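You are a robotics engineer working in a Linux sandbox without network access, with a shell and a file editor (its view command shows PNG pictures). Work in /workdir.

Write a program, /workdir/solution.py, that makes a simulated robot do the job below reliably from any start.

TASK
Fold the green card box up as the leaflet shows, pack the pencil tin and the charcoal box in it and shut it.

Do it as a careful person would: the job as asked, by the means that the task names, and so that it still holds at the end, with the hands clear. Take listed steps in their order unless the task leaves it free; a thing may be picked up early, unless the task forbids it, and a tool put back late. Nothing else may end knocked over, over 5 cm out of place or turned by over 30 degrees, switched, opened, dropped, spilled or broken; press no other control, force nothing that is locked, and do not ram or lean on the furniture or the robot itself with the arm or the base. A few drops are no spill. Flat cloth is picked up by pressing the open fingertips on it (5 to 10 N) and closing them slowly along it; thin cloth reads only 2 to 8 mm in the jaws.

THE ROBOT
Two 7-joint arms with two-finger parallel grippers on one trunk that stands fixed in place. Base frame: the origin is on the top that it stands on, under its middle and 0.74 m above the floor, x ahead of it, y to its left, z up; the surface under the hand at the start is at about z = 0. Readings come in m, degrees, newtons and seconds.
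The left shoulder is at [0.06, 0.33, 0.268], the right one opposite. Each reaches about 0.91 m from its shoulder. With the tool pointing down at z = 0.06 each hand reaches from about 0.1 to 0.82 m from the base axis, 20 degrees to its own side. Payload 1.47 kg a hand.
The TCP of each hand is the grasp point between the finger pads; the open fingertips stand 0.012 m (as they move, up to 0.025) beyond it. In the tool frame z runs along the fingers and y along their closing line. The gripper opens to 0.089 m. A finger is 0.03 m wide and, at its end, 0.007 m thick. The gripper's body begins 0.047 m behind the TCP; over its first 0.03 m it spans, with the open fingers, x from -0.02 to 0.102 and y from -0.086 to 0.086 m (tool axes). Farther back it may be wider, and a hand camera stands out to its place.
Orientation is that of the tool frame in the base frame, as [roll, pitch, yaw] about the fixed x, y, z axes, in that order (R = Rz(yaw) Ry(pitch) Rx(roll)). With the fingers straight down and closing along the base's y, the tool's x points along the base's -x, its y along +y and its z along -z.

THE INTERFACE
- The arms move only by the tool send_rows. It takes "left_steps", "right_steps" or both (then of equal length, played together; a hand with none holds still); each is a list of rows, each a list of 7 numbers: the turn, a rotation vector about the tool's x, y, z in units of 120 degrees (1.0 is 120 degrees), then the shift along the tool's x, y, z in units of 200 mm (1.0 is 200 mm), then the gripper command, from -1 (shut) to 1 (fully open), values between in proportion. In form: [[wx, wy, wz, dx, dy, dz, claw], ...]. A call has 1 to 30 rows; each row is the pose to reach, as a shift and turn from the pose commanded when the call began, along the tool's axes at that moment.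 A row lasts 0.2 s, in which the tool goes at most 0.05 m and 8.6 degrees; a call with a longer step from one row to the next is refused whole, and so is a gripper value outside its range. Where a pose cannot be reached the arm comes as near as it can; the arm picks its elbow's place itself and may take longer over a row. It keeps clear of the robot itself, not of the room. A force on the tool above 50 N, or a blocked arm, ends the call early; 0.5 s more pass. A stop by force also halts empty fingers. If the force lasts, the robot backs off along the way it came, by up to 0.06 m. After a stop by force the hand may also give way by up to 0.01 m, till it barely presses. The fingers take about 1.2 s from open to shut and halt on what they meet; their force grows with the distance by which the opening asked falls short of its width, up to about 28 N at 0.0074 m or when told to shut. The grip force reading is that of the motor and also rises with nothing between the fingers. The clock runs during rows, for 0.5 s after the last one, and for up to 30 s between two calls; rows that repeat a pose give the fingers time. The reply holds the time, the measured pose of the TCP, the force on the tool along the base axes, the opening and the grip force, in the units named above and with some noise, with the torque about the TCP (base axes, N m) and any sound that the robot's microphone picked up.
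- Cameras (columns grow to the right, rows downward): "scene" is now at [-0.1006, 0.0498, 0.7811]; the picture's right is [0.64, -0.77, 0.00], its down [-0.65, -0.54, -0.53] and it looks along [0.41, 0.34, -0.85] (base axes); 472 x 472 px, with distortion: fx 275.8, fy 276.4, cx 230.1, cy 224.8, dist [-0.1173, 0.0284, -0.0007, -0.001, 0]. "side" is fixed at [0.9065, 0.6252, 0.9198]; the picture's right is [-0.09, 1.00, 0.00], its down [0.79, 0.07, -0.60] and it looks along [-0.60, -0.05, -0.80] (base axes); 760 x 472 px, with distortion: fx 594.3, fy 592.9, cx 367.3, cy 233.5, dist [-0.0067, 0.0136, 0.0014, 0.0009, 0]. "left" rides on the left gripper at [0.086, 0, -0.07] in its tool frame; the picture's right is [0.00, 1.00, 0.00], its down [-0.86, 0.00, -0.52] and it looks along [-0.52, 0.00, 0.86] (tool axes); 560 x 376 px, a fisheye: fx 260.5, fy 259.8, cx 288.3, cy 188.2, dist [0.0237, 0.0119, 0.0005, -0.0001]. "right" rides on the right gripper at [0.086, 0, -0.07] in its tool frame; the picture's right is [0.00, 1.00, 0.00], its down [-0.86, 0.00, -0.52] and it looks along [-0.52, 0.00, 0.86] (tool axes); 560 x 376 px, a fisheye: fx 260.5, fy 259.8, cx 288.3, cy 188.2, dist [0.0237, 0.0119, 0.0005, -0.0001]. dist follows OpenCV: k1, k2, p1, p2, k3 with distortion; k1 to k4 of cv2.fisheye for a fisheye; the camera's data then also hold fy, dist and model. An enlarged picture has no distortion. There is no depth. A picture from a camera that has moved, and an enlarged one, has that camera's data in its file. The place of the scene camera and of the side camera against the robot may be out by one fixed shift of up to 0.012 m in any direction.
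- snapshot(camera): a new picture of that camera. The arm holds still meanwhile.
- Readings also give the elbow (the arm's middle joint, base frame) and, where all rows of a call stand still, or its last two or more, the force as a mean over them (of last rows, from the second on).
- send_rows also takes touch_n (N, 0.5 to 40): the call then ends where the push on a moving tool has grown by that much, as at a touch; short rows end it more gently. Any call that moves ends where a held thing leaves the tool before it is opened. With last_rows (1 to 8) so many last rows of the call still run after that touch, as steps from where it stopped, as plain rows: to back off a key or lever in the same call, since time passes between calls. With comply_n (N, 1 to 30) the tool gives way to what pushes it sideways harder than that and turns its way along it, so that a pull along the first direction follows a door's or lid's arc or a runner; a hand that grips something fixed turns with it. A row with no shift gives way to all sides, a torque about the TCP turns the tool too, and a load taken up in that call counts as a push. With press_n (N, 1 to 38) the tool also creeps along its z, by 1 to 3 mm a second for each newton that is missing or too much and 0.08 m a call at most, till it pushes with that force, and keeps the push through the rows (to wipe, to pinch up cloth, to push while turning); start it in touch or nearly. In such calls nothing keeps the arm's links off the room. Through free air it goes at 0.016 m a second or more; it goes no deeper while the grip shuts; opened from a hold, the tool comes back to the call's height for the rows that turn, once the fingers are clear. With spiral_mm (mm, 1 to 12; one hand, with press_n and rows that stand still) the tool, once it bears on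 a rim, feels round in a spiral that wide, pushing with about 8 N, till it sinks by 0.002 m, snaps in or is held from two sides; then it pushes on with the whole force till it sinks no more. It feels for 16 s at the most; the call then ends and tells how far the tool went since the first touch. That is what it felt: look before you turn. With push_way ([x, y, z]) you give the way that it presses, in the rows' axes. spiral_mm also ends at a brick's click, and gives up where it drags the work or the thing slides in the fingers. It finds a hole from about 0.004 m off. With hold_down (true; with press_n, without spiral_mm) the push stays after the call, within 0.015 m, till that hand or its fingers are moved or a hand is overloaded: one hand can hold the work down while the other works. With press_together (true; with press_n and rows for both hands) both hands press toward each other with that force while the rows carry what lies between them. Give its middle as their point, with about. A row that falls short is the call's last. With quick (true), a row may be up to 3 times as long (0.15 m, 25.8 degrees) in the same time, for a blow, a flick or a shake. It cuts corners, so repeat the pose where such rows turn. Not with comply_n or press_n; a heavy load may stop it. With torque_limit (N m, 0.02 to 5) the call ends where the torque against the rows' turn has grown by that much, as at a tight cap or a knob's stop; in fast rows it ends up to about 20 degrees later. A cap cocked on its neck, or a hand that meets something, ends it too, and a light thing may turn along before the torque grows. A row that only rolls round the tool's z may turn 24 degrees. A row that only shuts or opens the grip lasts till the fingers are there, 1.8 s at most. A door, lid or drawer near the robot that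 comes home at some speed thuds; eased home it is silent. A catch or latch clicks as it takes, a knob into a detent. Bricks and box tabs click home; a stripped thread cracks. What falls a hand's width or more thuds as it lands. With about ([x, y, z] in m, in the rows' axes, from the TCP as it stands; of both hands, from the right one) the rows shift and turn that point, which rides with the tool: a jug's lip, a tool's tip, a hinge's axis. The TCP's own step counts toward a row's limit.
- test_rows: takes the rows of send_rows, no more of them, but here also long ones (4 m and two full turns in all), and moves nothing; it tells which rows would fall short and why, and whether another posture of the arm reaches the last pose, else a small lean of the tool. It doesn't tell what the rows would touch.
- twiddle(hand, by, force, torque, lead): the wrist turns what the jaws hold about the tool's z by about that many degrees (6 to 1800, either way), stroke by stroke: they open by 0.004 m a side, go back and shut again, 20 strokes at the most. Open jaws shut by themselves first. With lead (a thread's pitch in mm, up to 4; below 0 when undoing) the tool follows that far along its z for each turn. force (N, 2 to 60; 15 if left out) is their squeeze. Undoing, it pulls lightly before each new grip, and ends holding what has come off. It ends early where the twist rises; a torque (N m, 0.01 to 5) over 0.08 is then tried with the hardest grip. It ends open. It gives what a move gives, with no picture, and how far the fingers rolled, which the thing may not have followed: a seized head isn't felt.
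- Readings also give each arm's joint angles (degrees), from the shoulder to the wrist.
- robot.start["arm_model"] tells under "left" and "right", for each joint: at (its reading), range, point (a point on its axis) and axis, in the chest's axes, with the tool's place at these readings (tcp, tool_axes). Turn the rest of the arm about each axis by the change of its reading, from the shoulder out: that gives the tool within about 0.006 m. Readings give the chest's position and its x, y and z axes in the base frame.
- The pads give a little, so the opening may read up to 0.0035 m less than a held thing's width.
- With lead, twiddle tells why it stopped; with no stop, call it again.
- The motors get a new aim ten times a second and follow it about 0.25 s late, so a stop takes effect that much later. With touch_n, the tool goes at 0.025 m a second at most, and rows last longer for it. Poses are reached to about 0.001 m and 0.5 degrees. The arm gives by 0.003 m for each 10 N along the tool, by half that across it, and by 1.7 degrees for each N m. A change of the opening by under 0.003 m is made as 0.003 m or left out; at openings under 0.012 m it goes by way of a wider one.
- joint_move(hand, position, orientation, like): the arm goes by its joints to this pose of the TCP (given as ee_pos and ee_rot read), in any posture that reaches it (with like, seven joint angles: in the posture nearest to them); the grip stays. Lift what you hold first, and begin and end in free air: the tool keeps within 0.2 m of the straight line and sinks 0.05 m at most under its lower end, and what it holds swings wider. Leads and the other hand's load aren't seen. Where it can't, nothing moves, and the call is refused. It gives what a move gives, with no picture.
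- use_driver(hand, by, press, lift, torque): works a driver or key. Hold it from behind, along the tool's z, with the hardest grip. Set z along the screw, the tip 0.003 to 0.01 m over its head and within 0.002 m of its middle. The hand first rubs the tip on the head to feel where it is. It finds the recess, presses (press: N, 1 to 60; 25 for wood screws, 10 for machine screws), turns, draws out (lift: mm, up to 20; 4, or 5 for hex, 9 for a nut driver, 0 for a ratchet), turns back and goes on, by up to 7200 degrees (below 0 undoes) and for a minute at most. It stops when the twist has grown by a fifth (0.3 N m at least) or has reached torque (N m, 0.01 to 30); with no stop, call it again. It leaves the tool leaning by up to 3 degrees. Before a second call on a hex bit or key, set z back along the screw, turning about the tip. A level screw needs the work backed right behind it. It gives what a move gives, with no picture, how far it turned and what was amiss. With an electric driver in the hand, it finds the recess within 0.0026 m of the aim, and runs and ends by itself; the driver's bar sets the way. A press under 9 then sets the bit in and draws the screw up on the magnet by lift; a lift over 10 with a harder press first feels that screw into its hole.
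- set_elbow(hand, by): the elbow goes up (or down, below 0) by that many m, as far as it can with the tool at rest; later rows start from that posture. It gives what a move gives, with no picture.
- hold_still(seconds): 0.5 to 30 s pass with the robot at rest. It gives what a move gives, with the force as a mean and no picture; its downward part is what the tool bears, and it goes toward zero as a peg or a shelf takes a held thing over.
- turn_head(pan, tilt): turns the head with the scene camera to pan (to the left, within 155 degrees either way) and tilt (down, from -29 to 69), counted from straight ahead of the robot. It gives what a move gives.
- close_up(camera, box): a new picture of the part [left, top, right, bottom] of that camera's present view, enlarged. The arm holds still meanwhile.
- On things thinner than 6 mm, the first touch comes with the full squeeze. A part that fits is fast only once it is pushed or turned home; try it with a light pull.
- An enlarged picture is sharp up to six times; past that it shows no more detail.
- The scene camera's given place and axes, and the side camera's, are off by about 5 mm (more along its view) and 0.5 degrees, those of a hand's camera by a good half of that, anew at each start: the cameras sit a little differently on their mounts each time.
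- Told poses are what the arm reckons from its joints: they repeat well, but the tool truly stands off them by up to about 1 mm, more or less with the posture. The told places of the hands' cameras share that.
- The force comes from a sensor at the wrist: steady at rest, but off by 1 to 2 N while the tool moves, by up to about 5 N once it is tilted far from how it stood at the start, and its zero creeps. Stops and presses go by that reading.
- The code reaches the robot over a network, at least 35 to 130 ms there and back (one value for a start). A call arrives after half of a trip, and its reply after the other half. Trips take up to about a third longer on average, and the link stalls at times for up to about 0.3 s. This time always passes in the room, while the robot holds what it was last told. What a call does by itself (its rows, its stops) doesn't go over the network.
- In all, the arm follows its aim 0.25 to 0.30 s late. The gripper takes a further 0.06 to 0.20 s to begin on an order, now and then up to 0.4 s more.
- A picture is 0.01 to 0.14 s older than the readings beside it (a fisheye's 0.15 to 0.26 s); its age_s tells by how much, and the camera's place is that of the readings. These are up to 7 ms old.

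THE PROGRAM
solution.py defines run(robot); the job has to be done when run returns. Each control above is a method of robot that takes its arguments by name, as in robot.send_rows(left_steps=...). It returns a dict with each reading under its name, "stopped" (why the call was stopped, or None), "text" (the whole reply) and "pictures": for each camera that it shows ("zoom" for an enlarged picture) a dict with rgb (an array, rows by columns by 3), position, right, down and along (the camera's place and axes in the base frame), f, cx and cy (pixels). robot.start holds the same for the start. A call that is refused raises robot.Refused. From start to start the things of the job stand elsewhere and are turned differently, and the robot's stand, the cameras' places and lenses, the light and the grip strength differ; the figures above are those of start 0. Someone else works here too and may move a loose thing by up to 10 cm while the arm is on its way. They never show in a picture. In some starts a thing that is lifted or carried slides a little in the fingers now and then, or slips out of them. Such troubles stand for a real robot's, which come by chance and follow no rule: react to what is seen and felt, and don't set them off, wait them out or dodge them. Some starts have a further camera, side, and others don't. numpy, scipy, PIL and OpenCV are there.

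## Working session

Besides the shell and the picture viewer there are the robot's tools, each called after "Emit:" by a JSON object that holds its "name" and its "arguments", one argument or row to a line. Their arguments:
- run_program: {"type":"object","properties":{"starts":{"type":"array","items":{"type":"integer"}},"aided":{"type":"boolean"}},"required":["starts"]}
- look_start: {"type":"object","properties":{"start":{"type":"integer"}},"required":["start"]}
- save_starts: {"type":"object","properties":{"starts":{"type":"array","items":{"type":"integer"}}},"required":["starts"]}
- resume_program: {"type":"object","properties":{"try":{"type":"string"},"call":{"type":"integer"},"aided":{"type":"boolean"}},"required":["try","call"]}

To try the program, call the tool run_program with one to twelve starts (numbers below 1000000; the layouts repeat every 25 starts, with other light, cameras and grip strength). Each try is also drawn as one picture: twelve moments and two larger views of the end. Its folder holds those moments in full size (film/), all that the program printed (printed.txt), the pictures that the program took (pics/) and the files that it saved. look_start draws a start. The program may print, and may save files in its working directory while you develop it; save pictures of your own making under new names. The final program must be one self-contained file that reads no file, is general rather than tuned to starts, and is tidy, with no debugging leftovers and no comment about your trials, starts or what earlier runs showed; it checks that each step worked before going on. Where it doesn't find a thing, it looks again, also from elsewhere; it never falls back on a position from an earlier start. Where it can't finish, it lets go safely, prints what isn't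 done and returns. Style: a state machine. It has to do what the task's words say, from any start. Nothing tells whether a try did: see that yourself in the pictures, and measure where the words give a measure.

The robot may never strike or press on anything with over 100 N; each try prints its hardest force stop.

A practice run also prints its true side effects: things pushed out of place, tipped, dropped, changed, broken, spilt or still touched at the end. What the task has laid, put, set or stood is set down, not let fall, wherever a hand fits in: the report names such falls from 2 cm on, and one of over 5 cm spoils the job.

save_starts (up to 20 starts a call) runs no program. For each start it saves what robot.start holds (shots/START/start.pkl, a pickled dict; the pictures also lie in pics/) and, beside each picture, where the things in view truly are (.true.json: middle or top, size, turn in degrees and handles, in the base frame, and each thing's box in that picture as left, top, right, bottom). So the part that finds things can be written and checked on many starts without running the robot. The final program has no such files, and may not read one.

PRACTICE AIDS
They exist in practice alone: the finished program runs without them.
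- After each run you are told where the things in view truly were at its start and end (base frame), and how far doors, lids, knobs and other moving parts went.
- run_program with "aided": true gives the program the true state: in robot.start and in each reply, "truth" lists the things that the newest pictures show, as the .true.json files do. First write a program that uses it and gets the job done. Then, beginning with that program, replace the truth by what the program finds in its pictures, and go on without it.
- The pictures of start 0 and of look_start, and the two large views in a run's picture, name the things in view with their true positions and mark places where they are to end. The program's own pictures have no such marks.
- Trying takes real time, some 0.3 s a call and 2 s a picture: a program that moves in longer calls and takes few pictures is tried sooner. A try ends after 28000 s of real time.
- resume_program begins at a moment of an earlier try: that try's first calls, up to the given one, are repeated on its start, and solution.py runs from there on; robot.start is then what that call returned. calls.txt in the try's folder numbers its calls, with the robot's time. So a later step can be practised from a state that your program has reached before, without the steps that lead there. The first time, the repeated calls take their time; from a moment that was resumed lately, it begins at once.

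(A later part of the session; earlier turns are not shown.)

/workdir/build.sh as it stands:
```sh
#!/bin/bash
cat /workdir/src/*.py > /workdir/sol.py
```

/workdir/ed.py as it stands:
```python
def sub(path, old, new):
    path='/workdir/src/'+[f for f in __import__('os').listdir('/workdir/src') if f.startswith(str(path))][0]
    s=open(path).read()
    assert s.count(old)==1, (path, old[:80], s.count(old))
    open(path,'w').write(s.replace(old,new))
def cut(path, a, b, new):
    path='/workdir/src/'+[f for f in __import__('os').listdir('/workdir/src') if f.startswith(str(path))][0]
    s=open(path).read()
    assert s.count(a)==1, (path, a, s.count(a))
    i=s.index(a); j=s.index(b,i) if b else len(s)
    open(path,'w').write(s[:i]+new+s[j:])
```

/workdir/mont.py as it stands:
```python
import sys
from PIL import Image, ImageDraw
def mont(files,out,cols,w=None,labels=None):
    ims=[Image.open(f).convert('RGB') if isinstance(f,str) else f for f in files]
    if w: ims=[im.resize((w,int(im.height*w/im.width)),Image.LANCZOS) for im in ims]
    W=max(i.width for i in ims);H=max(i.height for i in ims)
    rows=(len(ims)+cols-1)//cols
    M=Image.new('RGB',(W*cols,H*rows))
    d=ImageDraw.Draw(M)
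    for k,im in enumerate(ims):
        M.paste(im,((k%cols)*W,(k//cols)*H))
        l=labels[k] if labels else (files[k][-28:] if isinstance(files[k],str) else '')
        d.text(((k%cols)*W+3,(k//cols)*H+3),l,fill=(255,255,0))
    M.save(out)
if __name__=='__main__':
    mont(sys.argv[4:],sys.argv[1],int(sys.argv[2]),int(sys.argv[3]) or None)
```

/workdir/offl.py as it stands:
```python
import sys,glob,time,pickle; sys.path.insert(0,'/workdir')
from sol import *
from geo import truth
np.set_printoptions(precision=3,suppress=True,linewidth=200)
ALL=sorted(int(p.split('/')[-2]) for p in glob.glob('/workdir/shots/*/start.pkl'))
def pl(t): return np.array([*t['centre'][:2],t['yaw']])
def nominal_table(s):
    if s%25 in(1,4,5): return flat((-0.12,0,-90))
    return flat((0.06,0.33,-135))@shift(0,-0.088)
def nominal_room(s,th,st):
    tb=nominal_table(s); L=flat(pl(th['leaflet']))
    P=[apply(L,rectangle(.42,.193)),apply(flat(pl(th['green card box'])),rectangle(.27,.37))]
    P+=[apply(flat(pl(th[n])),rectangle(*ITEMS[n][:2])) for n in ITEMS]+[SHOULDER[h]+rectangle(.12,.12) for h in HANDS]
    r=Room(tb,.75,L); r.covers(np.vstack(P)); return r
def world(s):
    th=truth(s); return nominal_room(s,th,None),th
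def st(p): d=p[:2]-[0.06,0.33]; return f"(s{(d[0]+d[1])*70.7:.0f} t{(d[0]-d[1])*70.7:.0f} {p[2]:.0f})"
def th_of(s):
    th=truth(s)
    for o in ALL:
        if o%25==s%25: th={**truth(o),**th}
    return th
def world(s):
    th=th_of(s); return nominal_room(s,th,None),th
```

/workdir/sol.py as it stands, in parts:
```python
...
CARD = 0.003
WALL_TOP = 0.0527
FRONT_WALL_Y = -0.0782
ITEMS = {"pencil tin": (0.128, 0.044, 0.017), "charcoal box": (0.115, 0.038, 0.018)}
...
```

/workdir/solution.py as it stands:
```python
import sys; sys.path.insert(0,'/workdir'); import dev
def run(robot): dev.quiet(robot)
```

```bash
cd /workdir && cat src/30_plan.py; python -m pyflakes sol.py 2>&1 | head
```

```text
# ---------------------------------------------------------------------------------- where to work

STEADY, WORKING = 0, 1
HOLD_TILT, HOVER = 47, 0.085
ENOUGH, AMPLE = 0.012, 0.024
MOVE_COST = 0.15
ASTRAY = (0.03, 12)    # the leaflet counts as out of its place beyond this distance or angle
SIGN = {"right": 1, "left": -1}
TRAY = {"front wall": 89.5, "wall top": 84, "inner wall": 95,
        **{f"{side} {part}": 89.5 for side in SIGN for part in ("side", "front ear")}}
OPEN = {"back wall": 44, "lid": 12}
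SHUT = {"back wall": 88, "lid": 94, "flap": 86}


class Need:
    """Fingertip points (x, y, z and maybe a tilt about x, in the box's frame) that a hand must reach,
    turned in one of these ways."""

    def __init__(self, role, width, turns, *points, offset=np.eye(4)):
        self.role, self.width, self.turns, self.points = role, width, turns, np.array([p[:3] for p in points])
        self.poses = np.array([[tip(rx(sum(p[3:])) @ R, p[:3], width) @ offset for p in points] for R in turns])
        self.tilts = any(len(p) > 3 for p in points)


class Stage:
    """The room that a piece of work takes: the creases that it sets, points that must lie on the table,
    and the hands' needs, that of a steady hand first."""

    def __init__(self, result, firm, *needs):
        self.result, self.needs = result, needs
        self.firm = np.vstack([rectangle(0.16, 0.16), np.reshape(firm, (-1, 3))])


def upright(*cameras):
    return [down(camera) for camera in cameras]


def holding(y, way, leans, lead=0.0):
    """The lower edge of the shut fingertips on the card at y. The hand leans about a point that lies lead behind them."""
    y, z = y - lead * sin(HOLD_TILT) * sin(way), lead * cos(HOLD_TILT)
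    return Need(STEADY, 0, [leaning(way + lean, HOLD_TILT) for lean in leans], (0, y, z), (0, y, z + 0.08), offset=shift(x=0.015, z=lead))


def lid_finger(tilt):
    return [leaning(way, tilt, camera) for way in (-90, -100, -80, -110, -70) for camera in (90, -90)]


def work_stages():
    """name: the ways in which that step can be done."""
    straight, wide = (0, 8, -8, 16, -16), (0, 15, -15, 30, -30, 45, -45)
    between_ears = holding(0.064, -90, straight, 0.03)
    stages = {
        "front wall": [Stage(TRAY, [(0, -0.205, 0)], between_ears,
                             Need(WORKING, 0.045, upright(0, 180), (0, -0.176, 0), (0, -0.07, 0.005),
                                  (0, -0.158, 0.068, 38), (0, -0.06, 0.043, 38), (0, -0.075, HOVER)))],
        "flap": [Stage({"flap": 58}, [(0, 0.34, 0)], holding(0.19, 90, wide + (60, -60, 75, -75, 90, -90)),
                       Need(WORKING, 0.03, upright(0, 180), (0, 0.321, 0, -5), (0, 0.25, 0.03, -16), (0, 0.28, 0.09, -16)))],
        "back wall": [Stage(OPEN, [],
                            Need(STEADY, 0.035, upright(0, 180), (0, FRONT_WALL_Y, 0.03), (0, FRONT_WALL_Y, 0.03, 12)),
                            Need(WORKING, 0, lid_finger(50), *[(0, y, 0.015) for y in (0.36, 0.33, 0.3, 0.268)],
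                                 (0, 0.22, 0.11), (0, 0.165, 0.135), (0, 0.135, 0.03), (0, 0.11, 0.035), (0, 0.085, 0.04)))],
        "lid": [Stage(SHUT, [], Need(STEADY, 0, [leaning(90, 25, 180)], (0, -0.13, 0.04), (0, -0.08, 0.055, -15)),
                      Need(WORKING, 0, lid_finger(45), (0, 0.22, 0.08), (0, 0.08, 0.125), (0, 0.015, 0.06)))],
    }
    for name, y in PACKED_Y.items():
        stages[name] = [Stage({}, [], Need(WORKING, 0.06, upright(0, 180), (0, y, 0.008), (0, y, 0.09)))]
    for side, s in SIGN.items():
        leans = np.array([0, 10, -10, 20, 30, 40, 50, 60]) * s
        stages[f"{side} side"] = [
            Stage({f"{side} side": 88, f"{side} front ear": -20, f"{side} back ear": -20}, [(s * 0.155, end * 0.02, 0)],
                  holding(end * 0.058, end * -90, end * leans),
                  Need(WORKING, 0.06, upright(end * -90), (s * 0.118, end * 0.02, 0), (s * 0.02, end * -0.035, 0.02),
                       (s * 0.118, end * 0.02, HOVER)))
            for end in (1, -1)]
        stages[f"{side} wing"] = [
            Stage({f"{side} wing": 92}, [(s * 0.14, y, 0), (0, 0.28, 0)], holding(y + end * 0.027, end * -90, end * leans[:n]),
                  Need(WORKING, 0.04, upright(end * -90), (s * 0.116, y, 0), (s * 0.03, y - end * 0.05, 0.015),
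                       (s * 0.116, y, HOVER)))
            for end, y, n in ((1, 0.235, 8), (-1, 0.205, 4))]
        for ear, end, holds in (("back", 1, [holding(0.262, -90, wide), holding(-0.058, 90, straight)]),
                                ("front", -1, [between_ears])):
            sweep = Need(WORKING, 0, upright(0, 180, -90), (s * 0.135, end * 0.1, 0.01), (s * 0.105, end * 0.125, 0.01),
                         (s * 0.05, end * 0.055, 0.01), (s * 0.125, end * 0.05, 0.05), (s * 0.05, end * 0.095, 0.075))
            stages[f"{side} {ear} ear"] = [Stage({f"{side} {ear} ear": 92}, hold.points[0] * [1, 1.1, 0], hold, sweep) for hold in holds]
    return stages


STAGES = work_stages()


def wall_grips(angles):
    """The poses (in the box's frame) at which a hand can take the box by a wall that stands."""
    grips = []
    if angles["inner wall"] > 80:
        grips += [tip(R, (x, FRONT_WALL_Y, 0.03)) for x in (0, 0.03, -0.03) for R in upright(0, 180)]
    for side, s in SIGN.items():
        if angles[f"{side} side"] > 75 and angles["back wall"] < 20:
            grips += [tip(R, (s * 0.0865, y, 0.03)) for y in (0, 0.04, -0.04) for R in upright(-90, 90)]
    return np.array(grips)


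def page_grips():
    """The poses (in the leaflet's frame) at which a hand can take the page by an upper corner."""
    upward, grips = unit(LEAFLET[1] - LEAFLET[0]), []
    for corner, angle, side in itertools.product(LEAFLET[1:3], (45, 30, 60, 15), (1, -1)):
        outward = unit(corner * [1, 0, 0])
        y, z = side * np.cross(upward, outward), -cos(angle) * upward - sin(angle) * outward
        grips.append(pose(np.c_[np.cross(y, z), y, z], corner - 0.018 * (upward + outward)))
    return np.array(grips)


def edge_pushes():
    """Where a push turns the flat blank: a frame on its edge with x inward, the point that it turns about, and which way."""
    middle, gyration, pushes = np.array([0, 0.06, 0]), 0.145, []
    edges = ((123, 245, 180), (123, 195, 180), (71, 305, 197), (134, -100, 180), (136, -50, 180), (82, -168, 180), (110, -137, 90))
    for (x, y, way), s in itertools.product(edges, (1, -1)):
        edge = flat((s * x / 1000, y / 1000, 90 + s * (way - 90)))
        lever = np.cross(edge[:3, 3] - middle, edge[:3, 0])[2]
        pushes.append((edge, middle + gyration ** 2 / lever * edge[:3, 1], np.sign(lever)))
    return pushes


# Where the open fingertips can press on the flat blank, the most central first.
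DRAG_SPOTS = np.array([(x, y, CARD) for y in (0, 0.05, -0.05, 0.1, -0.1, 0.15, 0.2, -0.145, 0.245, 0.285)
                       for x in (0, 0.035, -0.035, 0.09, -0.09) if abs(x) < 0.04 or abs(y) < 0.11])


def in_parts(function, places, size=2000):
    return np.concatenate([function(places[i:i + size]) for i in range(0, max(len(places), 1), size)])


def chain(successors, node):
    """A node and those that follow it in a tree of shortest ways."""
    return [node] + (chain(successors, successors[node]) if successors[node] >= 0 else [])


def card_room(room, card, firm, places):
    """The room that the card has toward the furniture and the table's edge, and what stands up toward the robot."""
    B = flat(places)
    return np.minimum.reduce([room.to_furniture(apply(B, card)).min(-1) - 0.003, room.on_table(apply(B, firm)).min(-1) + 0.005,
                              room.to_robot(apply(B, card[card[:, 2] > 0.015])).min(-1, initial=1) + 0.005])


def wrist_room(joints):
    """A wrist that passes its straight position on the way through these postures flips over, unless it is hardly turned aside."""
    passes = joints[..., 5].min(-1) * joints[..., 5].max(-1) < 0
    return np.where(passes, 0.001 * (32 - abs(joints[..., 4]).max(-1)), 1)


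def rate(room, stage, card, hands, places):
    """For each place, the room (up to AMPLE) that a stage has there, then the best turn for each of its needs."""
    B, rating = flat(places), np.zeros((len(places), 1 + len(stage.needs)))
    score = rating[:, 0]
    score[:] = np.minimum(card_room(room, card, stage.firm, places), AMPLE)
    steady = np.zeros((len(places), len(hand_balls(0)) + ARM_BALLS, 3))
    for k, need in enumerate(stage.needs):
        best, leans = np.full(len(places), -1.0), need.turns[0][2, 2] > -0.99
        in_reach = norm(apply(B, need.points) - SHOULDER[hands[need.role]] * [1, 1, 0]).max(-1) < (0.88 if leans else 0.75)
        for j, poses in enumerate(need.poses):
            rows = np.nonzero((score > 0) & (best < score) & in_reach)[0]
            joints = (solve_in_turn if need.role == WORKING and leans else solve)(hands[need.role], B[rows, None] @ poses)
            centres, radii, free = room.fit(hands[need.role], B[rows, None] @ poses, need.width, joints)
            free = np.minimum(np.minimum(free.min(-1), wrist_room(joints) if need.tilts else 1), score[rows])
            if k:
                mine, other = (centres[free > 0], radii), (steady[rows[free > 0], None], radii)
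                arms_apart = np.minimum(apart(some(mine, 0, ARM_BALLS), other), apart(some(mine, ARM_BALLS), some(other, 0, ARM_BALLS)))
                free[free > 0] = np.minimum(free[free > 0], arms_apart.min(-1) - room.caution)
            better = free > best[rows]
            best[rows[better]], rating[rows[better], 1 + k] = free[better], j
            if need.role == STEADY:
                steady[rows[better]] = centres[better, 0]
        score[:] = best
    return rating


def grip_room(room, grips, places):
    """The room that the best grip of either hand has at each place."""
    B, best = flat(places), np.full(len(places), -1.0)
    for hand, grip in itertools.product(HANDS, grips):
        rows = np.nonzero((best < AMPLE) & (norm(places[:, :2] - SHOULDER[hand][:2]) < 0.82))[0]
        best[rows] = np.maximum(best[rows], room.fit(hand, B[rows] @ grip, 0.035)[2])
    return best


def drag_room(room, places):
    """The room that the best spot for drawing the flat blank has at each place."""
    cells = np.round(apply(flat(places), DRAG_SPOTS) / 0.02)
    cells, index = np.unique(cells[..., 0] + 1j * cells[..., 1], return_inverse=True)
    spots = 0.02 * np.c_[cells.real, cells.imag, 0 * cells.real]
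    free = grip_room(room, [tip(R, (0, 0, CARD)) for R in upright(0, 90, 180, -90)], spots)
    return np.minimum(free, room.on_table(spots) - 0.04)[index].reshape(len(places), -1).max(-1) - 0.01


def near_item(name, places, points, radii=0.0):
    """How near these points or balls come to a loose thing at each of its places."""
    def nearest(part):
        outside = abs(apply(np.linalg.inv(flat(part)), points)) - np.array(ITEMS[name]) * [0.5, 0.5, 1]
        return (norm(np.maximum(outside, 0)) - radii).min(-1)

    return in_parts(nearest, places, 200)


def near_items(card, items, places):
    """How near the card, at each of its places, comes to the loose things (name: place)."""
    nearest = np.ones(len(places))
    for name, place in items.items():
        x, y, _ = coordinates(np.linalg.inv(flat(place)), apply(flat(places), card))
        nearest = np.minimum(nearest, np.maximum(abs(x) - ITEMS[name][0] / 2, abs(y) - ITEMS[name][1] / 2).min(-1))
    return nearest


class Map:
    """The places that the box can be slid to from where it is, each with the cost of the way there."""

    def __init__(self, room, angles, items, start, reach, turn):
        grips, card = wall_grips(angles), card_points(angles, 0.05)
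        step = np.array([0.02, 0.02, 7.5] if turn else [0.01, 0.01, 7.5])
        half = np.round([reach, reach, turn] / step).astype(int)
        cells = np.argwhere(np.ones(2 * half + 1))
        places = start + (cells - half) * step
        inside = (room.on_table(places * [1, 1, 0]) > 0.03) & (room.to_leaflet(places * [1, 1, 0]) > 0.07)
        cells, places = cells[inside], places[inside]
        free = in_parts(lambda part: card_room(room, card, rectangle(0.15, 0.15), part), places)
        origin = np.argmin(norm((places - start) / step))
        least = min(0, free[origin] - 0.002)
        rows = np.nonzero(free > least)[0]
        handled = in_parts(lambda part: grip_room(room, grips, part), places[rows]) if len(grips) else drag_room(room, places[rows])
        free[rows] = np.minimum(free[rows], handled)
        keep = (free > least) | (np.arange(len(free)) == origin)
        cells, self.places, free, origin = cells[keep], places[keep], free[keep], keep[:origin].sum()
        blocked = in_parts(lambda part: near_items(card, items, part), self.places) < 0.02
        toll = 1 + 3 * np.clip(1 - free / AMPLE, 0, 3) + 2 * blocked
        a, b = cKDTree(cells).query_pairs(1.8, output_type="ndarray").T
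        lengths = norm((self.places[a] - self.places[b]) * [1, 1, 0.002 if len(grips) else 0.004]) * (toll[a] + toll[b]) / 2
        graph = coo_matrix((lengths, (a, b)), (len(cells), len(cells)))
        self.cost, self.previous = dijkstra(graph, directed=False, indices=origin, return_predecessors=True)
        self.cost = 0.5 * np.log1p(self.cost / 0.5) + MOVE_COST * blocked
        self.step = step * (half > 0)

    def route(self, node):
        return self.places[chain(self.previous, node)[::-1]]


class Station:
    """A step's stage at the best of some places, with its hands (steady, working) and how each is turned."""

    def __init__(self, room, angles, name, stage, hands, places):
        self.name, self.stage, self.hands = name, stage, hands
        self.card = np.vstack([card_points(angles, 0.05), card_points({**angles, **stage.result}, 0.05)])
        rating = in_parts(lambda part: rate(room, stage, self.card, hands, part), places)
        if name == "lid" and not close(room.leaflet, room.home, *ASTRAY):
            shut = apply(flat(places), rim(rectangle(0.18, 0.17), 0.05)[0])
            rating[:, 0] = np.minimum(rating[:, 0], np.maximum(room.to_leaflets_way(shut, room.home).min(-1) - 0.025, 0.001))
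        for other in room.setbacks:
            if other.stage is stage and other.hands == hands:
                rating[:, 0] -= 0.005 * ((norm((places - other.place)[:, :2]) < 0.05) & (abs(wrap(places[:, 2] - other.place[2])) < 12))
        self.rooms, best = rating[:, 0], np.argmax(rating[:, 0])
        self.place, self.room, self.route = places[best], rating[best, 0], places[best, None]
        self.turns = [need.turns[int(j)] for need, j in zip(stage.needs, rating[best, 1:])]
        self.poses = [need.poses[int(j)] for need, j in zip(stage.needs, rating[best, 1:])]

    def room_for(self, name, places):
        """How far a loose thing at these places is from the box on its route, and from the hands at their work."""
        card = apply(flat(np.vstack([self.route[:-1:3], self.place])), self.card).reshape(-1, 3)
        nearest = near_item(name, places, card)
        for need, poses in zip(self.stage.needs, self.poses):
            balls = hand_balls(need.width)
            centres = apply(flat(self.place) @ poses, balls[:, :3]).reshape(-1, 3)
            nearest = np.minimum(nearest, near_item(name, places, centres, np.tile(balls[:, 3], len(poses))))
        return nearest


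def stations(room, angles, names, places):
    return [Station(room, angles, name, stage, (OTHER[hand], hand), places)
            for name in names for stage in STAGES[name] for hand in HANDS]


def table_places(table, step, turns):
    places = np.array([(x, y, 0) for x in np.arange(-0.4, 1, step) for y in np.arange(-1, 1, step)])
    across = coordinates(np.linalg.inv(table), places)[1]
    places = places[(across > 0) & (across < TABLE_DEPTH) & (norm(places) < 1.05)]
    return np.vstack([places + [0, 0, yaw] for yaw in turns])


def roomy_places(room, least):
    """How many places on the table have that much room for the front wall, which takes the most."""
    places = table_places(np.linalg.inv(room.table), 0.03, range(0, 360, 15))
    places = places[np.minimum(room.on_table(places * [1, 1, 0]), room.to_leaflet(places * [1, 1, 0])) > 0.08]
    return sum((station.rooms > least).sum() for station in stations(room, TRAY, ["front wall"], places))


def cramped(room):
    """What too little room is worth, as a way to slide the box."""
    return np.where(room > 0, 10 * (AMPLE - room) + 80 * np.maximum(ENOUGH - room, 0), np.inf)


def find_station(room, angles, items, place, names, later):
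    """A station for one of these steps that has room, takes little moving of the box and suits the later steps too."""
    here = stations(room, angles, names, place[None])
    best = max(here, key=lambda station: station.room)
    if best.room >= ENOUGH:
        return best
    ranges = ((0.16, 45), (0.3, 75), (1.1, 195)) if len(wall_grips(angles)) else ((0.16, 0), (0.3, 0), (1.1, 120))
    for reach, turn in ranges:
        area = Map(room, angles, items, place, reach, turn)
        found = stations(room, angles, names, area.places)
        costs = np.array([area.cost + cramped(station.rooms) for station in found])
        if costs.min() < 2 * reach + 0.1:
            break
    if MOVE_COST + costs.min() >= cramped(best.room):
        if best.room <= 0:
            raise Failed(f"found no place with room for the {names[0]}")
        return best
    cost = costs.min(0)
    if reach > 1 and "front wall" in later:
        roomy = np.max([other.rooms for other in stations(room, {**angles, **TRAY}, ["front wall"], area.places)], 0)
        cost += 2 * cKDTree(area.places[roomy >= roomy.max() - 0.008, :2]).query(area.places[:, :2])[0] * (roomy.max() > 0)
    nodes = np.nonzero(cost < cost.min() + 3 * MOVE_COST)[0]
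    for name in (names[1:] and names) + later[:3]:
        if len(nodes):
            nodes = nodes[np.max([other.rooms for other in stations(room, angles, [name], area.places[nodes])], 0) > ENOUGH + 0.004]
            cost[nodes] -= MOVE_COST
    node = np.argmin(cost)
    best, route = found[np.argmin(costs[:, node])], area.route(node)
    around = np.array(list(itertools.product((0, -0.3, 0.3), repeat=3))) * area.step
    best = Station(room, angles, best.name, best.stage, best.hands, route[-1] + around)
    best.route = np.vstack([route, best.place])
    return best
python3.13: No module named pyflakes
```

```bash
cd /workdir && ls pics | head -30; ls runs | head -12; find runs -name "*zoom*.png" | head
```

```text
003_start7
004_start10
005_start10
006_start10
007_start10
008_start10
009_start10
010_start10
011_start10
012_start10
013_start10
014_start10
runs/027_start10/pics/068_zoom.png
runs/051_start10/pics/241_zoom.png
runs/051_start10/pics/236_zoom.png
runs/044_start10/pics/102_zoom.png
runs/017_start10/pics/032_zoom.png
runs/053_start10/pics/246_zoom.png
runs/053_start10/pics/232_zoom.png
runs/053_start10/pics/235_zoom.png
runs/040_start10/pics/055_zoom.png
runs/013_start10/pics/027_zoom.png
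```

```bash
cd /workdir && ls runs/00[1-4]*/pics | grep -i zoom | head; ls -d runs/00*; ls runs/001*/pics runs/002*/pics runs/003*/pics 2>/dev/null | head -40
```

```text
001_zoom.json
001_zoom.png
002_zoom.json
002_zoom.png
003_zoom.json
003_zoom.png
004_zoom.json
004_zoom.png
005_zoom.json
005_zoom.png
runs/003_start7
runs/004_start10
runs/005_start10
runs/006_start10
runs/007_start10
runs/008_start10
runs/009_start10
runs/003_start7/pics:
000_left.json
000_left.png
000_right.json
000_right.png
000_scene.json
000_scene.png
000_side.json
000_side.png
001_zoom.json
001_zoom.png
002_zoom.json
002_zoom.png
003_zoom.json
003_zoom.png
004_zoom.json
004_zoom.png
005_zoom.json
005_zoom.png
006_zoom.json
006_zoom.png
007_zoom.json
007_zoom.png
```

```bash
cd /workdir && python mont.py /tmp/a.png 3 520 runs/003_start7/pics/00[1-6]_zoom.png
```

```text
(no output)
```

View /tmp/a.png

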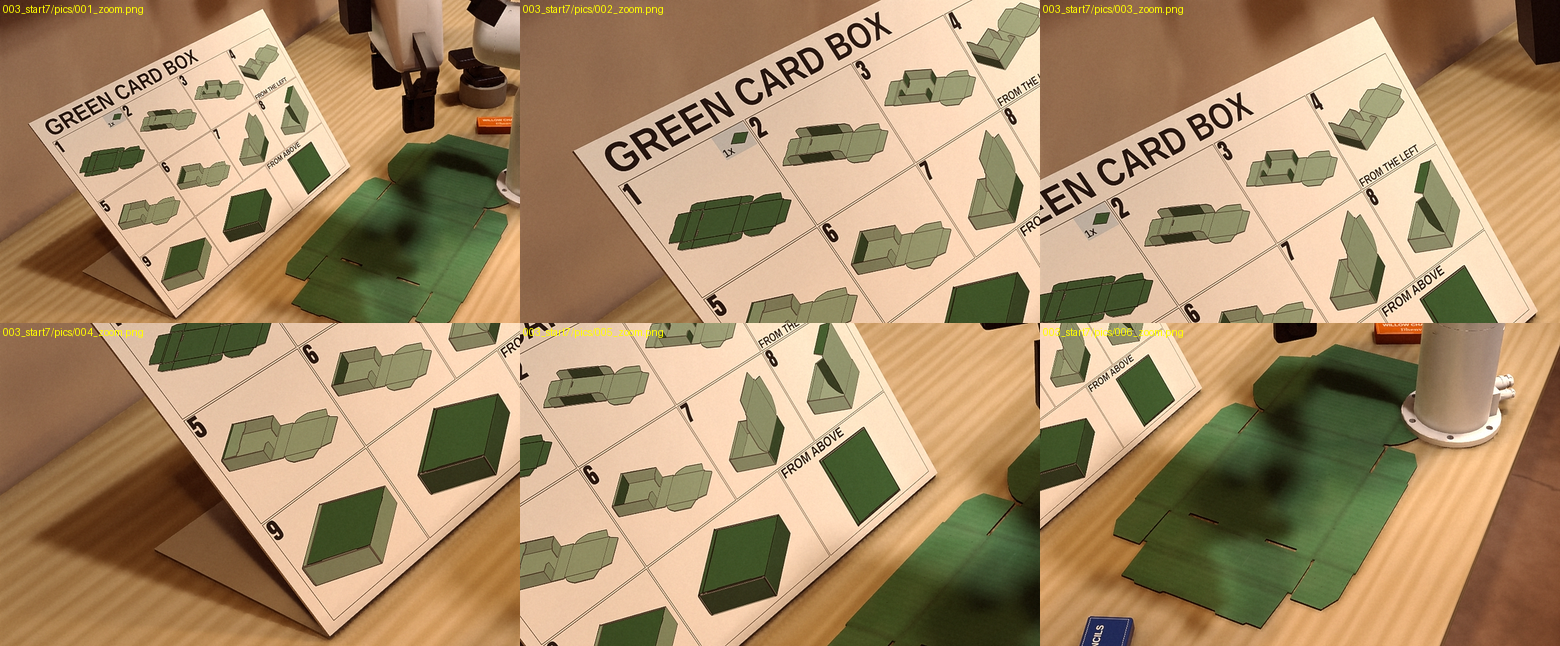

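```bash
cd /workdir && export OMP_NUM_THREADS=1 OPENBLAS_NUM_THREADS=1; ./build.sh; (timeout 280 python v_sur.py 254 1 4 204 2029 2020 2022 2035 2033 205 230 2001 2026 2004 > /tmp/s1.txt 2>&1 &) ; timeout 280 python v_sur.py 0 2 5 8 10 11 15 18 20 22 2010 2019 2008 149 280 > /tmp/s2.txt 2>&1; sleep 3; cat /tmp/s1.txt /tmp/s2.txt; python - <<'E'
import ast,re
s=open('/workdir/sol.py').read(); t=ast.parse(s)
names=[n.id for n in ast.walk(t) if isinstance(n,ast.Name) and isinstance(n.ctx,ast.Load)]+[n.attr for n in ast.walk(t) if isinstance(n,ast.Attribute)]
defs=[n.name for n in ast.walk(t) if isinstance(n,(ast.FunctionDef,ast.ClassDef))]+[x.id for n in t.body if isinstance(n,ast.Assign) for tg in n.targets for x in ast.walk(tg) if isinstance(x,ast.Name)]+[(a.asname or a.name) for n in t.body if isinstance(n,(ast.Import,ast.ImportFrom)) for a in n.names]
print('unused',[d for d in defs if d not in names and d not in('__init__','run')]); print(max(map(len,s.split('\n'))), re.findall(r'open\(|pickle|truth|side"\]',s))
E
```

```text
254 3s 0 table [206, 194] -89 leaf (0,-2,-1) box (8,2,0) (3,9,2) - p1.00 c0.32
1 4s 0 table [195, 195] -90 leaf (1,3,-0) box (3,4,-3) - (-1,-3,2) c1.00 c0.97
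4 4s 0 table [210, 210] -90 leaf (-3,-2,-1) box (-7,-3,0) (-0,10,-0) (-11,-11,-2) p1.00 c0.98
204 4s 0 table [200, 200] -90 leaf (2,-3,0) box (-2,-8,0) (5,2,2) (-4,-20,-2) p1.00 c0.64 c0.52 c0.98
2029 4s 0 table [190, 190] -90 leaf (-5,-5,-1) box (8,-3,0) (8,-0,-1) (4,-6,-2) p1.00 c0.81
2020 3s 0 table [104, 562] -134 leaf (-7,0,-0) box (-4,4,0) - (0,6,-1) p0.37 c0.90 c0.90
2022 3s 0 table [84, 559] -136 leaf (-3,-0,-1) box (-2,-1,1) (-3,-1,1) (1,-13,-1) p0.88 c0.83 c0.99
2035 4s 0 table [84, 559] -136 leaf (-2,-4,0) box (-3,-2,1) - (3,-3,-2) p0.49 c1.00
2033 3s 0 table [104, 562] -134 leaf (-4,-3,-0) box (-9,-2,1) (-6,0,3) (9,1,2) p0.94 p0.42 c1.00
205 4s 0 table [250, 250] -90 leaf (2,-3,1) box (4,7,1) (-1,11,1) (2,2,2) p0.94 c1.00
230 4s 0 table [240, 240] -90 leaf (-2,-1,-1) box (4,-8,1) (1,-4,1) (12,7,-0) p0.99 p0.43 c1.00
2001 3s 0 table [190, 190] -90 leaf (-2,1,0) box (-2,4,-1) (10,7,-4) (0,1,1) p0.80 c1.00 c0.91
2026 4s 0 table [190, 190] -90 leaf (-3,-1,-0) box (-2,4,-1) - (-6,-3,-0) p0.30 c0.45 c1.00 c0.92
2004 4s 0 table [190, 190] -90 leaf (-3,-5,-0) box (3,2,0) (3,-0,2) (2,-1,1) p1.00 c1.00 c0.80
0 3s 0 table [89, 556] -135 leaf (-1,-3,0) box (-2,-4,-0) (0,-1,-2) (9,1,3) p1.00 p0.89 c1.00
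2 3s 0 table [104, 571] -135 leaf (2,-2,-0) box (-5,1,-0) - (3,1,1) p0.57 c0.31 c1.00
5 4s 0 table [240, 240] -90 leaf (-3,-2,0) box (-1,-3,1) (-2,-3,1) (0,7,2) p1.00 p0.51 c0.98
8 3s 0 table [104, 562] -134 leaf (-4,-2,-0) box (-4,-2,-0) (-11,3,-0) (-2,-8,0) p0.90 p0.46 c1.00
10 3s 0 table [104, 562] -134 leaf (3,-4,-0) box (2,-7,-1) (-9,-5,2) (7,6,-1) p0.85 p0.81 c0.38 c1.00
11 3s 0 table [91, 560] -135 leaf (2,-3,-1) box (-5,-0,1) (-8,-2,2) (1,-1,1) p0.85 p0.56 c1.00
15 3s 0 table [89, 556] -135 leaf (4,3,-0) box (-0,-3,0) (-16,0,-1) (6,-1,0) p0.77 p0.57 c1.00
18 3s 0 table [89, 556] -135 leaf (-2,-4,0) box (-4,-7,1) (0,-3,4) (11,-2,1) p0.64 p0.94 p0.90 c1.00
20 3s 0 table [104, 562] -134 leaf (1,-1,1) box (-4,-1,0) (1,2,1) (10,11,-1) p0.97 p0.71 c0.42 c1.00
22 3s 0 table [104, 562] -134 leaf (0,-0,-1) box (-2,-1,1) (15,11,5) (3,-2,-0) p0.70 p0.86 c1.00
2010 3s 0 table [94, 569] -136 leaf (-2,-3,0) box (2,-2,-1) (1,-2,-2) (11,5,-2) p0.86 c1.00
2019 3s 0 table [89, 556] -135 leaf (-8,-4,0) box (4,-3,2) (-7,-1,0) (16,-3,2) p1.00 p0.83 c1.00
2008 3s 0 table [104, 562] -134 leaf (-2,-2,0) box (-4,-2,1) (-9,-2,-0) (1,-3,0) p0.90 p0.36 c1.00
149 3s 0 table [104, 562] -134 leaf (11,9,1) box (-3,1,-0) (-3,2,-2) (1,-0,-1) p0.97 p0.74 c1.00
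280 4s 0 table [250, 250] -90 leaf (-2,1,-0) box (-1,-3,1) (0,-1,1) (0,-1,2) p1.00 p0.48 c0.97
unused ['WALL_TOP']
153 ['side"]', 'side"]']
```

```bash
cd /workdir && python - <<'E'
from ed import *
sub(10,"WALL_TOP = 0.0527\n","")
E
./build.sh && python -c "import sol" && cp sol.py solution.py && cp sol.py cand_092.py
```

```text
(no output)
```

Emit:
{"name": "run_program", "arguments": {
  "starts": [3001,3004,3005,3009,3012,3013,3016,3017,3018,3020,3022,3024]
}}

```text
start 3001: the program ran to its end; ended at 2109 s after 1137 calls; force stops 0; side effects: none; picture: runs/092_start3001/film.png
truly, at the start (base frame, m): green card box middle [0.122, -0.154, 0.002], turned -173.0 degrees; pencil tin middle [0.03, 0.145, 0.009], turned -52.0 degrees; green card box inside top [0.122, -0.156, 0.003], turned -173.0 degrees; charcoal box middle [0.04, -0.566, 0.009], turned 146.0 degrees; green card box leaflet middle [0.414, -0.231, 0.133], turned -85.0 degrees; green card box lid flap middle [0.158, -0.456, 0.002], turned to 0.0 degrees (shut 90.0, open 0.0); green card box left front ear middle [0.22, -0.035, 0.002], turned to -0.0 degrees (shut 90.0, open 0.0); green card box left side middle [0.232, -0.141, 0.002], turned to 0.0 degrees (shut 90.0, open 0.0)
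truly, at the end (base frame, m): green card box middle [0.278, 0.135, 0.002], turned 88.0 degrees; pencil tin middle [0.3, 0.13, 0.012], turned -92.0 degrees; charcoal box middle [0.238, 0.134, 0.012], turned 88.0 degrees; green card box wall top middle [0.357, 0.132, 0.051], turned to 86.8 degrees (shut 90.0, open 0.0); green card box lid middle [0.271, 0.135, 0.047], turned to 94.7 degrees (shut 90.0, open 0.0); green card box front wall middle [0.36, 0.132, 0.026], turned to 89.4 degrees (shut 90.0, open 0.0); green card box inner wall middle [0.353, 0.132, 0.027], turned to 92.3 degrees (shut 90.0, open 0.0); green card box lid flap middle [0.348, 0.132, 0.024], turned to 85.1 degrees (shut 90.0, open 0.0); green card box right front ear middle [0.358, 0.189, 0.026], turned to 89.6 degrees (shut 90.0, open 0.0); green card box left front ear middle [0.354, 0.075, 0.026], turned to 89.6 degrees (shut 90.0, open 0.0); green card box back wall middle [0.196, 0.138, 0.026], turned to 87.7 degrees (shut 90.0, open 0.0); green card box left back ear middle [0.198, 0.079, 0.026], turned to 90.9 degrees (shut 90.0, open 0.0); green card box right back ear middle [0.202, 0.197, 0.026], turned to 90.8 degrees (shut 90.0, open 0.0); green card box left lid wing middle [0.271, 0.053, 0.028], turned to 90.9 degrees (shut 90.0, open 0.0); green card box right lid wing middle [0.276, 0.218, 0.028], turned to 87.9 degrees (shut 90.0, open 0.0); green card box left side middle [0.275, 0.048, 0.026], turned to 89.7 degrees (shut 90.0, open 0.0)
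truly, parts that move: green card box lid flap turns from 90 (shut) to 0 (open) degrees: 0 at the start, 0 to 109.1 on the way, 85.1 at the end; green card box left front ear turns from 90 (shut) to 0 (open) degrees: -0 at the start, -44.8 to 159.8 on the way, 89.6 at the end; green card box left side turns from 90 (shut) to 0 (open) degrees: 0 at the start, 0 to 150.9 on the way, 89.7 at the end; green card box left lid wing turns from 90 (shut) to 0 (open) degrees: 0 at the start, 0 to 153.4 on the way, 90.9 at the end; green card box lid turns from 90 (shut) to 0 (open) degrees: 0 at the start, -0.7 to 94.7 on the way, 94.7 at the end; green card box right lid wing turns from 90 (shut) to 0 (open) degrees: 0 at the start, 0 to 146.5 on the way, 87.9 at the end; green card box left back ear turns from 90 (shut) to 0 (open) degrees: 0 at the start, -44.8 to 160.9 on the way, 90.9 at the end; green card box back wall turns from 90 (shut) to 0 (open) degrees: -0 at the start, -1.8 to 90.7 on the way, 87.7 at the end
Trouble: the left arm finds no clear way.
Trouble: the left arm falls short.
Trouble: the left arm finds no clear way.
The box is folded, packed and shut.

start 3004: the program ran to its end; ended at 1802 s after 897 calls; force stops 0; side effects: none; picture: runs/092_start3004/film.png
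truly, at the start (base frame, m): green card box middle [0.012, -0.157, 0.002], turned -167.0 degrees; pencil tin middle [0.162, 0.143, 0.009], turned 80.0 degrees; green card box inside top [0.013, -0.159, 0.003], turned -167.0 degrees; charcoal box middle [0.026, -0.557, 0.009], turned 13.0 degrees; green card box leaflet middle [0.395, -0.135, 0.133], turned -83.0 degrees; green card box left side middle [0.121, -0.133, 0.002], turned to 0.0 degrees (shut 90.0, open 0.0); green card box left front ear middle [0.097, -0.028, 0.002], turned to -0.0 degrees (shut 90.0, open 0.0); green card box lid flap middle [0.079, -0.453, 0.002], turned to 0.0 degrees (shut 90.0, open 0.0); green card box left back ear middle [0.144, -0.236, 0.002], turned to 0.0 degrees (shut 90.0, open 0.0)
truly, at the end (base frame, m): green card box middle [0.38, 0.221, 0.002], turned -167.0 degrees; pencil tin middle [0.374, 0.243, 0.012], turned 14.0 degrees; green card box inside top [0.38, 0.22, 0.003], turned -167.0 degrees; charcoal box middle [0.385, 0.182, 0.012], turned 14.0 degrees; green card box leaflet middle [0.392, -0.133, 0.133], turned -83.0 degrees; green card box back wall middle [0.399, 0.141, 0.026], turned to 88.8 degrees (shut 90.0, open 0.0); green card box left back ear middle [0.455, 0.16, 0.026], turned to 92.6 degrees (shut 90.0, open 0.0); green card box lid middle [0.381, 0.215, 0.047], turned to 93.7 degrees (shut 90.0, open 0.0); green card box right back ear middle [0.34, 0.131, 0.026], turned to 89.5 degrees (shut 90.0, open 0.0); green card box left lid wing middle [0.46, 0.236, 0.028], turned to 92.4 degrees (shut 90.0, open 0.0); green card box left side middle [0.464, 0.241, 0.026], turned to 90.5 degrees (shut 90.0, open 0.0); green card box right lid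 wing middle [0.301, 0.199, 0.028], turned to 91.2 degrees (shut 90.0, open 0.0); green card box right side middle [0.296, 0.202, 0.026], turned to 89.5 degrees (shut 90.0, open 0.0); green card box wall top middle [0.362, 0.298, 0.051], turned to 84.5 degrees (shut 90.0, open 0.0); green card box inner wall middle [0.363, 0.294, 0.027], turned to 94.6 degrees (shut 90.0, open 0.0); green card box lid flap middle [0.364, 0.29, 0.024], turned to 86.3 degrees (shut 90.0, open 0.0)
truly, parts that move: green card box left side turns from 90 (shut) to 0 (open) degrees: 0 at the start, 0 to 153.7 on the way, 90.5 at the end; green card box left front ear turns from 90 (shut) to 0 (open) degrees: -0 at the start, -55 to 157.9 on the way, 89.6 at the end; green card box lid flap turns from 90 (shut) to 0 (open) degrees: 0 at the start, 0 to 110.3 on the way, 86.3 at the end; green card box left back ear turns from 90 (shut) to 0 (open) degrees: 0 at the start, -54.9 to 159.3 on the way, 92.6 at the end; green card box back wall turns from 90 (shut) to 0 (open) degrees: -0 at the start, -1.8 to 90.6 on the way, 88.8 at the end; green card box left lid wing turns from 90 (shut) to 0 (open) degrees: 0 at the start, 0 to 155.8 on the way, 92.4 at the end; green card box front wall turns from 90 (shut) to 0 (open) degrees: -0 at the start, -0.1 to 90.7 on the way, 89.4 at the end; green card box wall top turns from 90 (shut) to 0 (open) degrees: -0 at the start, -0 to 97.5 on the way, 84.5 at the end
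Trouble: the left arm finds no clear way.
Trouble: the right arm finds no clear way.
Trouble: the right arm finds no clear way.
Trouble: the right arm finds no clear way.
Trouble: the right arm finds no clear way.
The box is folded, packed and shut.

start 3005: the program ran to its end; ended at 2184 s after 991 calls; force stops 1, the hardest at 50 N; side effects: none; picture: runs/092_start3005/film.png
truly, at the start (base frame, m): green card box middle [0.016, 0.558, 0.002], turned -177.0 degrees; pencil tin middle [0.021, 0.814, 0.009], turned 29.0 degrees; green card box inside top [0.016, 0.556, 0.003], turned -177.0 degrees; charcoal box middle [0.08, 0.156, 0.009], turned -84.0 degrees; green card box inner wall middle [0.007, 0.719, 0.002], turned to 0.0 degrees (shut 90.0, open 0.0); green card box wall top middle [0.008, 0.691, 0.002], turned to -0.0 degrees (shut 90.0, open 0.0); green card box left front ear middle [0.121, 0.671, 0.002], turned to -0.0 degrees (shut 90.0, open 0.0); green card box front wall middle [0.01, 0.664, 0.002], turned to -0.0 degrees (shut 90.0, open 0.0); green card box left side middle [0.127, 0.564, 0.002], turned to 0.0 degrees (shut 90.0, open 0.0); green card box right front ear middle [-0.101, 0.659, 0.002], turned to -0.0 degrees (shut 90.0, open 0.0); green card box right side middle [-0.095, 0.551, 0.002], turned to 0.0 degrees (shut 90.0, open 0.0); green card box left back ear middle [0.133, 0.458, 0.002], turned to 0.0 degrees (shut 90.0, open 0.0); green card box back wall middle [0.022, 0.451, 0.002], turned to -0.0 degrees (shut 90.0, open 0.0); green card box leaflet middle [0.363, 0.364, 0.133], turned -80.0 degrees; green card box right back ear middle [-0.089, 0.446, 0.002], turned to 0.0 degrees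 (shut 90.0, open 0.0)
truly, at the end (base frame, m): green card box middle [0.289, -0.146, 0.002], turned -174.0 degrees; pencil tin middle [0.288, -0.122, 0.012], turned -174.0 degrees; green card box inside top [0.289, -0.148, 0.003], turned -174.0 degrees; charcoal box middle [0.296, -0.185, 0.012], turned 6.0 degrees; green card box wall top middle [0.28, -0.068, 0.051], turned to 85.7 degrees (shut 90.0, open 0.0); green card box lid middle [0.29, -0.152, 0.047], turned to 93.0 degrees (shut 90.0, open 0.0); green card box front wall middle [0.28, -0.065, 0.026], turned to 89.4 degrees (shut 90.0, open 0.0); green card box inner wall middle [0.281, -0.072, 0.027], turned to 93.4 degrees (shut 90.0, open 0.0); green card box lid flap middle [0.281, -0.076, 0.024], turned to 87.1 degrees (shut 90.0, open 0.0); green card box right front ear middle [0.223, -0.075, 0.026], turned to 89.6 degrees (shut 90.0, open 0.0); green card box left front ear middle [0.337, -0.062, 0.025], turned to 89.6 degrees (shut 90.0, open 0.0); green card box back wall middle [0.298, -0.227, 0.026], turned to 89.5 degrees (shut 90.0, open 0.0); green card box right back ear middle [0.239, -0.231, 0.026], turned to 89.6 degrees (shut 90.0, open 0.0); green card box left back ear middle [0.356, -0.216, 0.025], turned to 91.9 degrees (shut 90.0, open 0.0); green card box right lid wing middle [0.208, -0.158, 0.028], turned to 91.7 degrees (shut 90.0, open 0.0); green card box left lid wing middle [0.37, -0.14, 0.028], turned to 93.3 degrees (shut 90.0, open 0.0)
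truly, parts that move: green card box inner wall turns from 90 (shut) to 0 (open) degrees: 0 at the start, 0 to 109 on the way, 93.4 at the end; green card box wall top turns from 90 (shut) to 0 (open) degrees: -0 at the start, -0.1 to 97.7 on the way, 85.7 at the end; green card box left front ear turns from 90 (shut) to 0 (open) degrees: -0 at the start, -63.7 to 158.6 on the way, 89.6 at the end; green card box front wall turns from 90 (shut) to 0 (open) degrees: -0 at the start, -0.1 to 91.1 on the way, 89.4 at the end; green card box left side turns from 90 (shut) to 0 (open) degrees: 0 at the start, 0 to 156.3 on the way, 91.4 at the end; green card box right front ear turns from 90 (shut) to 0 (open) degrees: -0 at the start, -23.8 to 157.9 on the way, 89.6 at the end; green card box right side turns from 90 (shut) to 0 (open) degrees: 0 at the start, 0 to 144.7 on the way, 89 at the end; green card box left back ear turns from 90 (shut) to 0 (open) degrees: 0 at the start, -63.7 to 158.2 on the way, 91.9 at the end
Trouble: the left arm was stopped: stopped in row 4 (left hand): the force on the tool passed its limit at 50 N (the readings are from after the stop); the commanded pose is now the measured one.
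Trouble: the charcoal box has been moved.
Trouble: the left arm finds no clear way.
Trouble: the left arm finds no clear way.
The box is folded, packed and shut.

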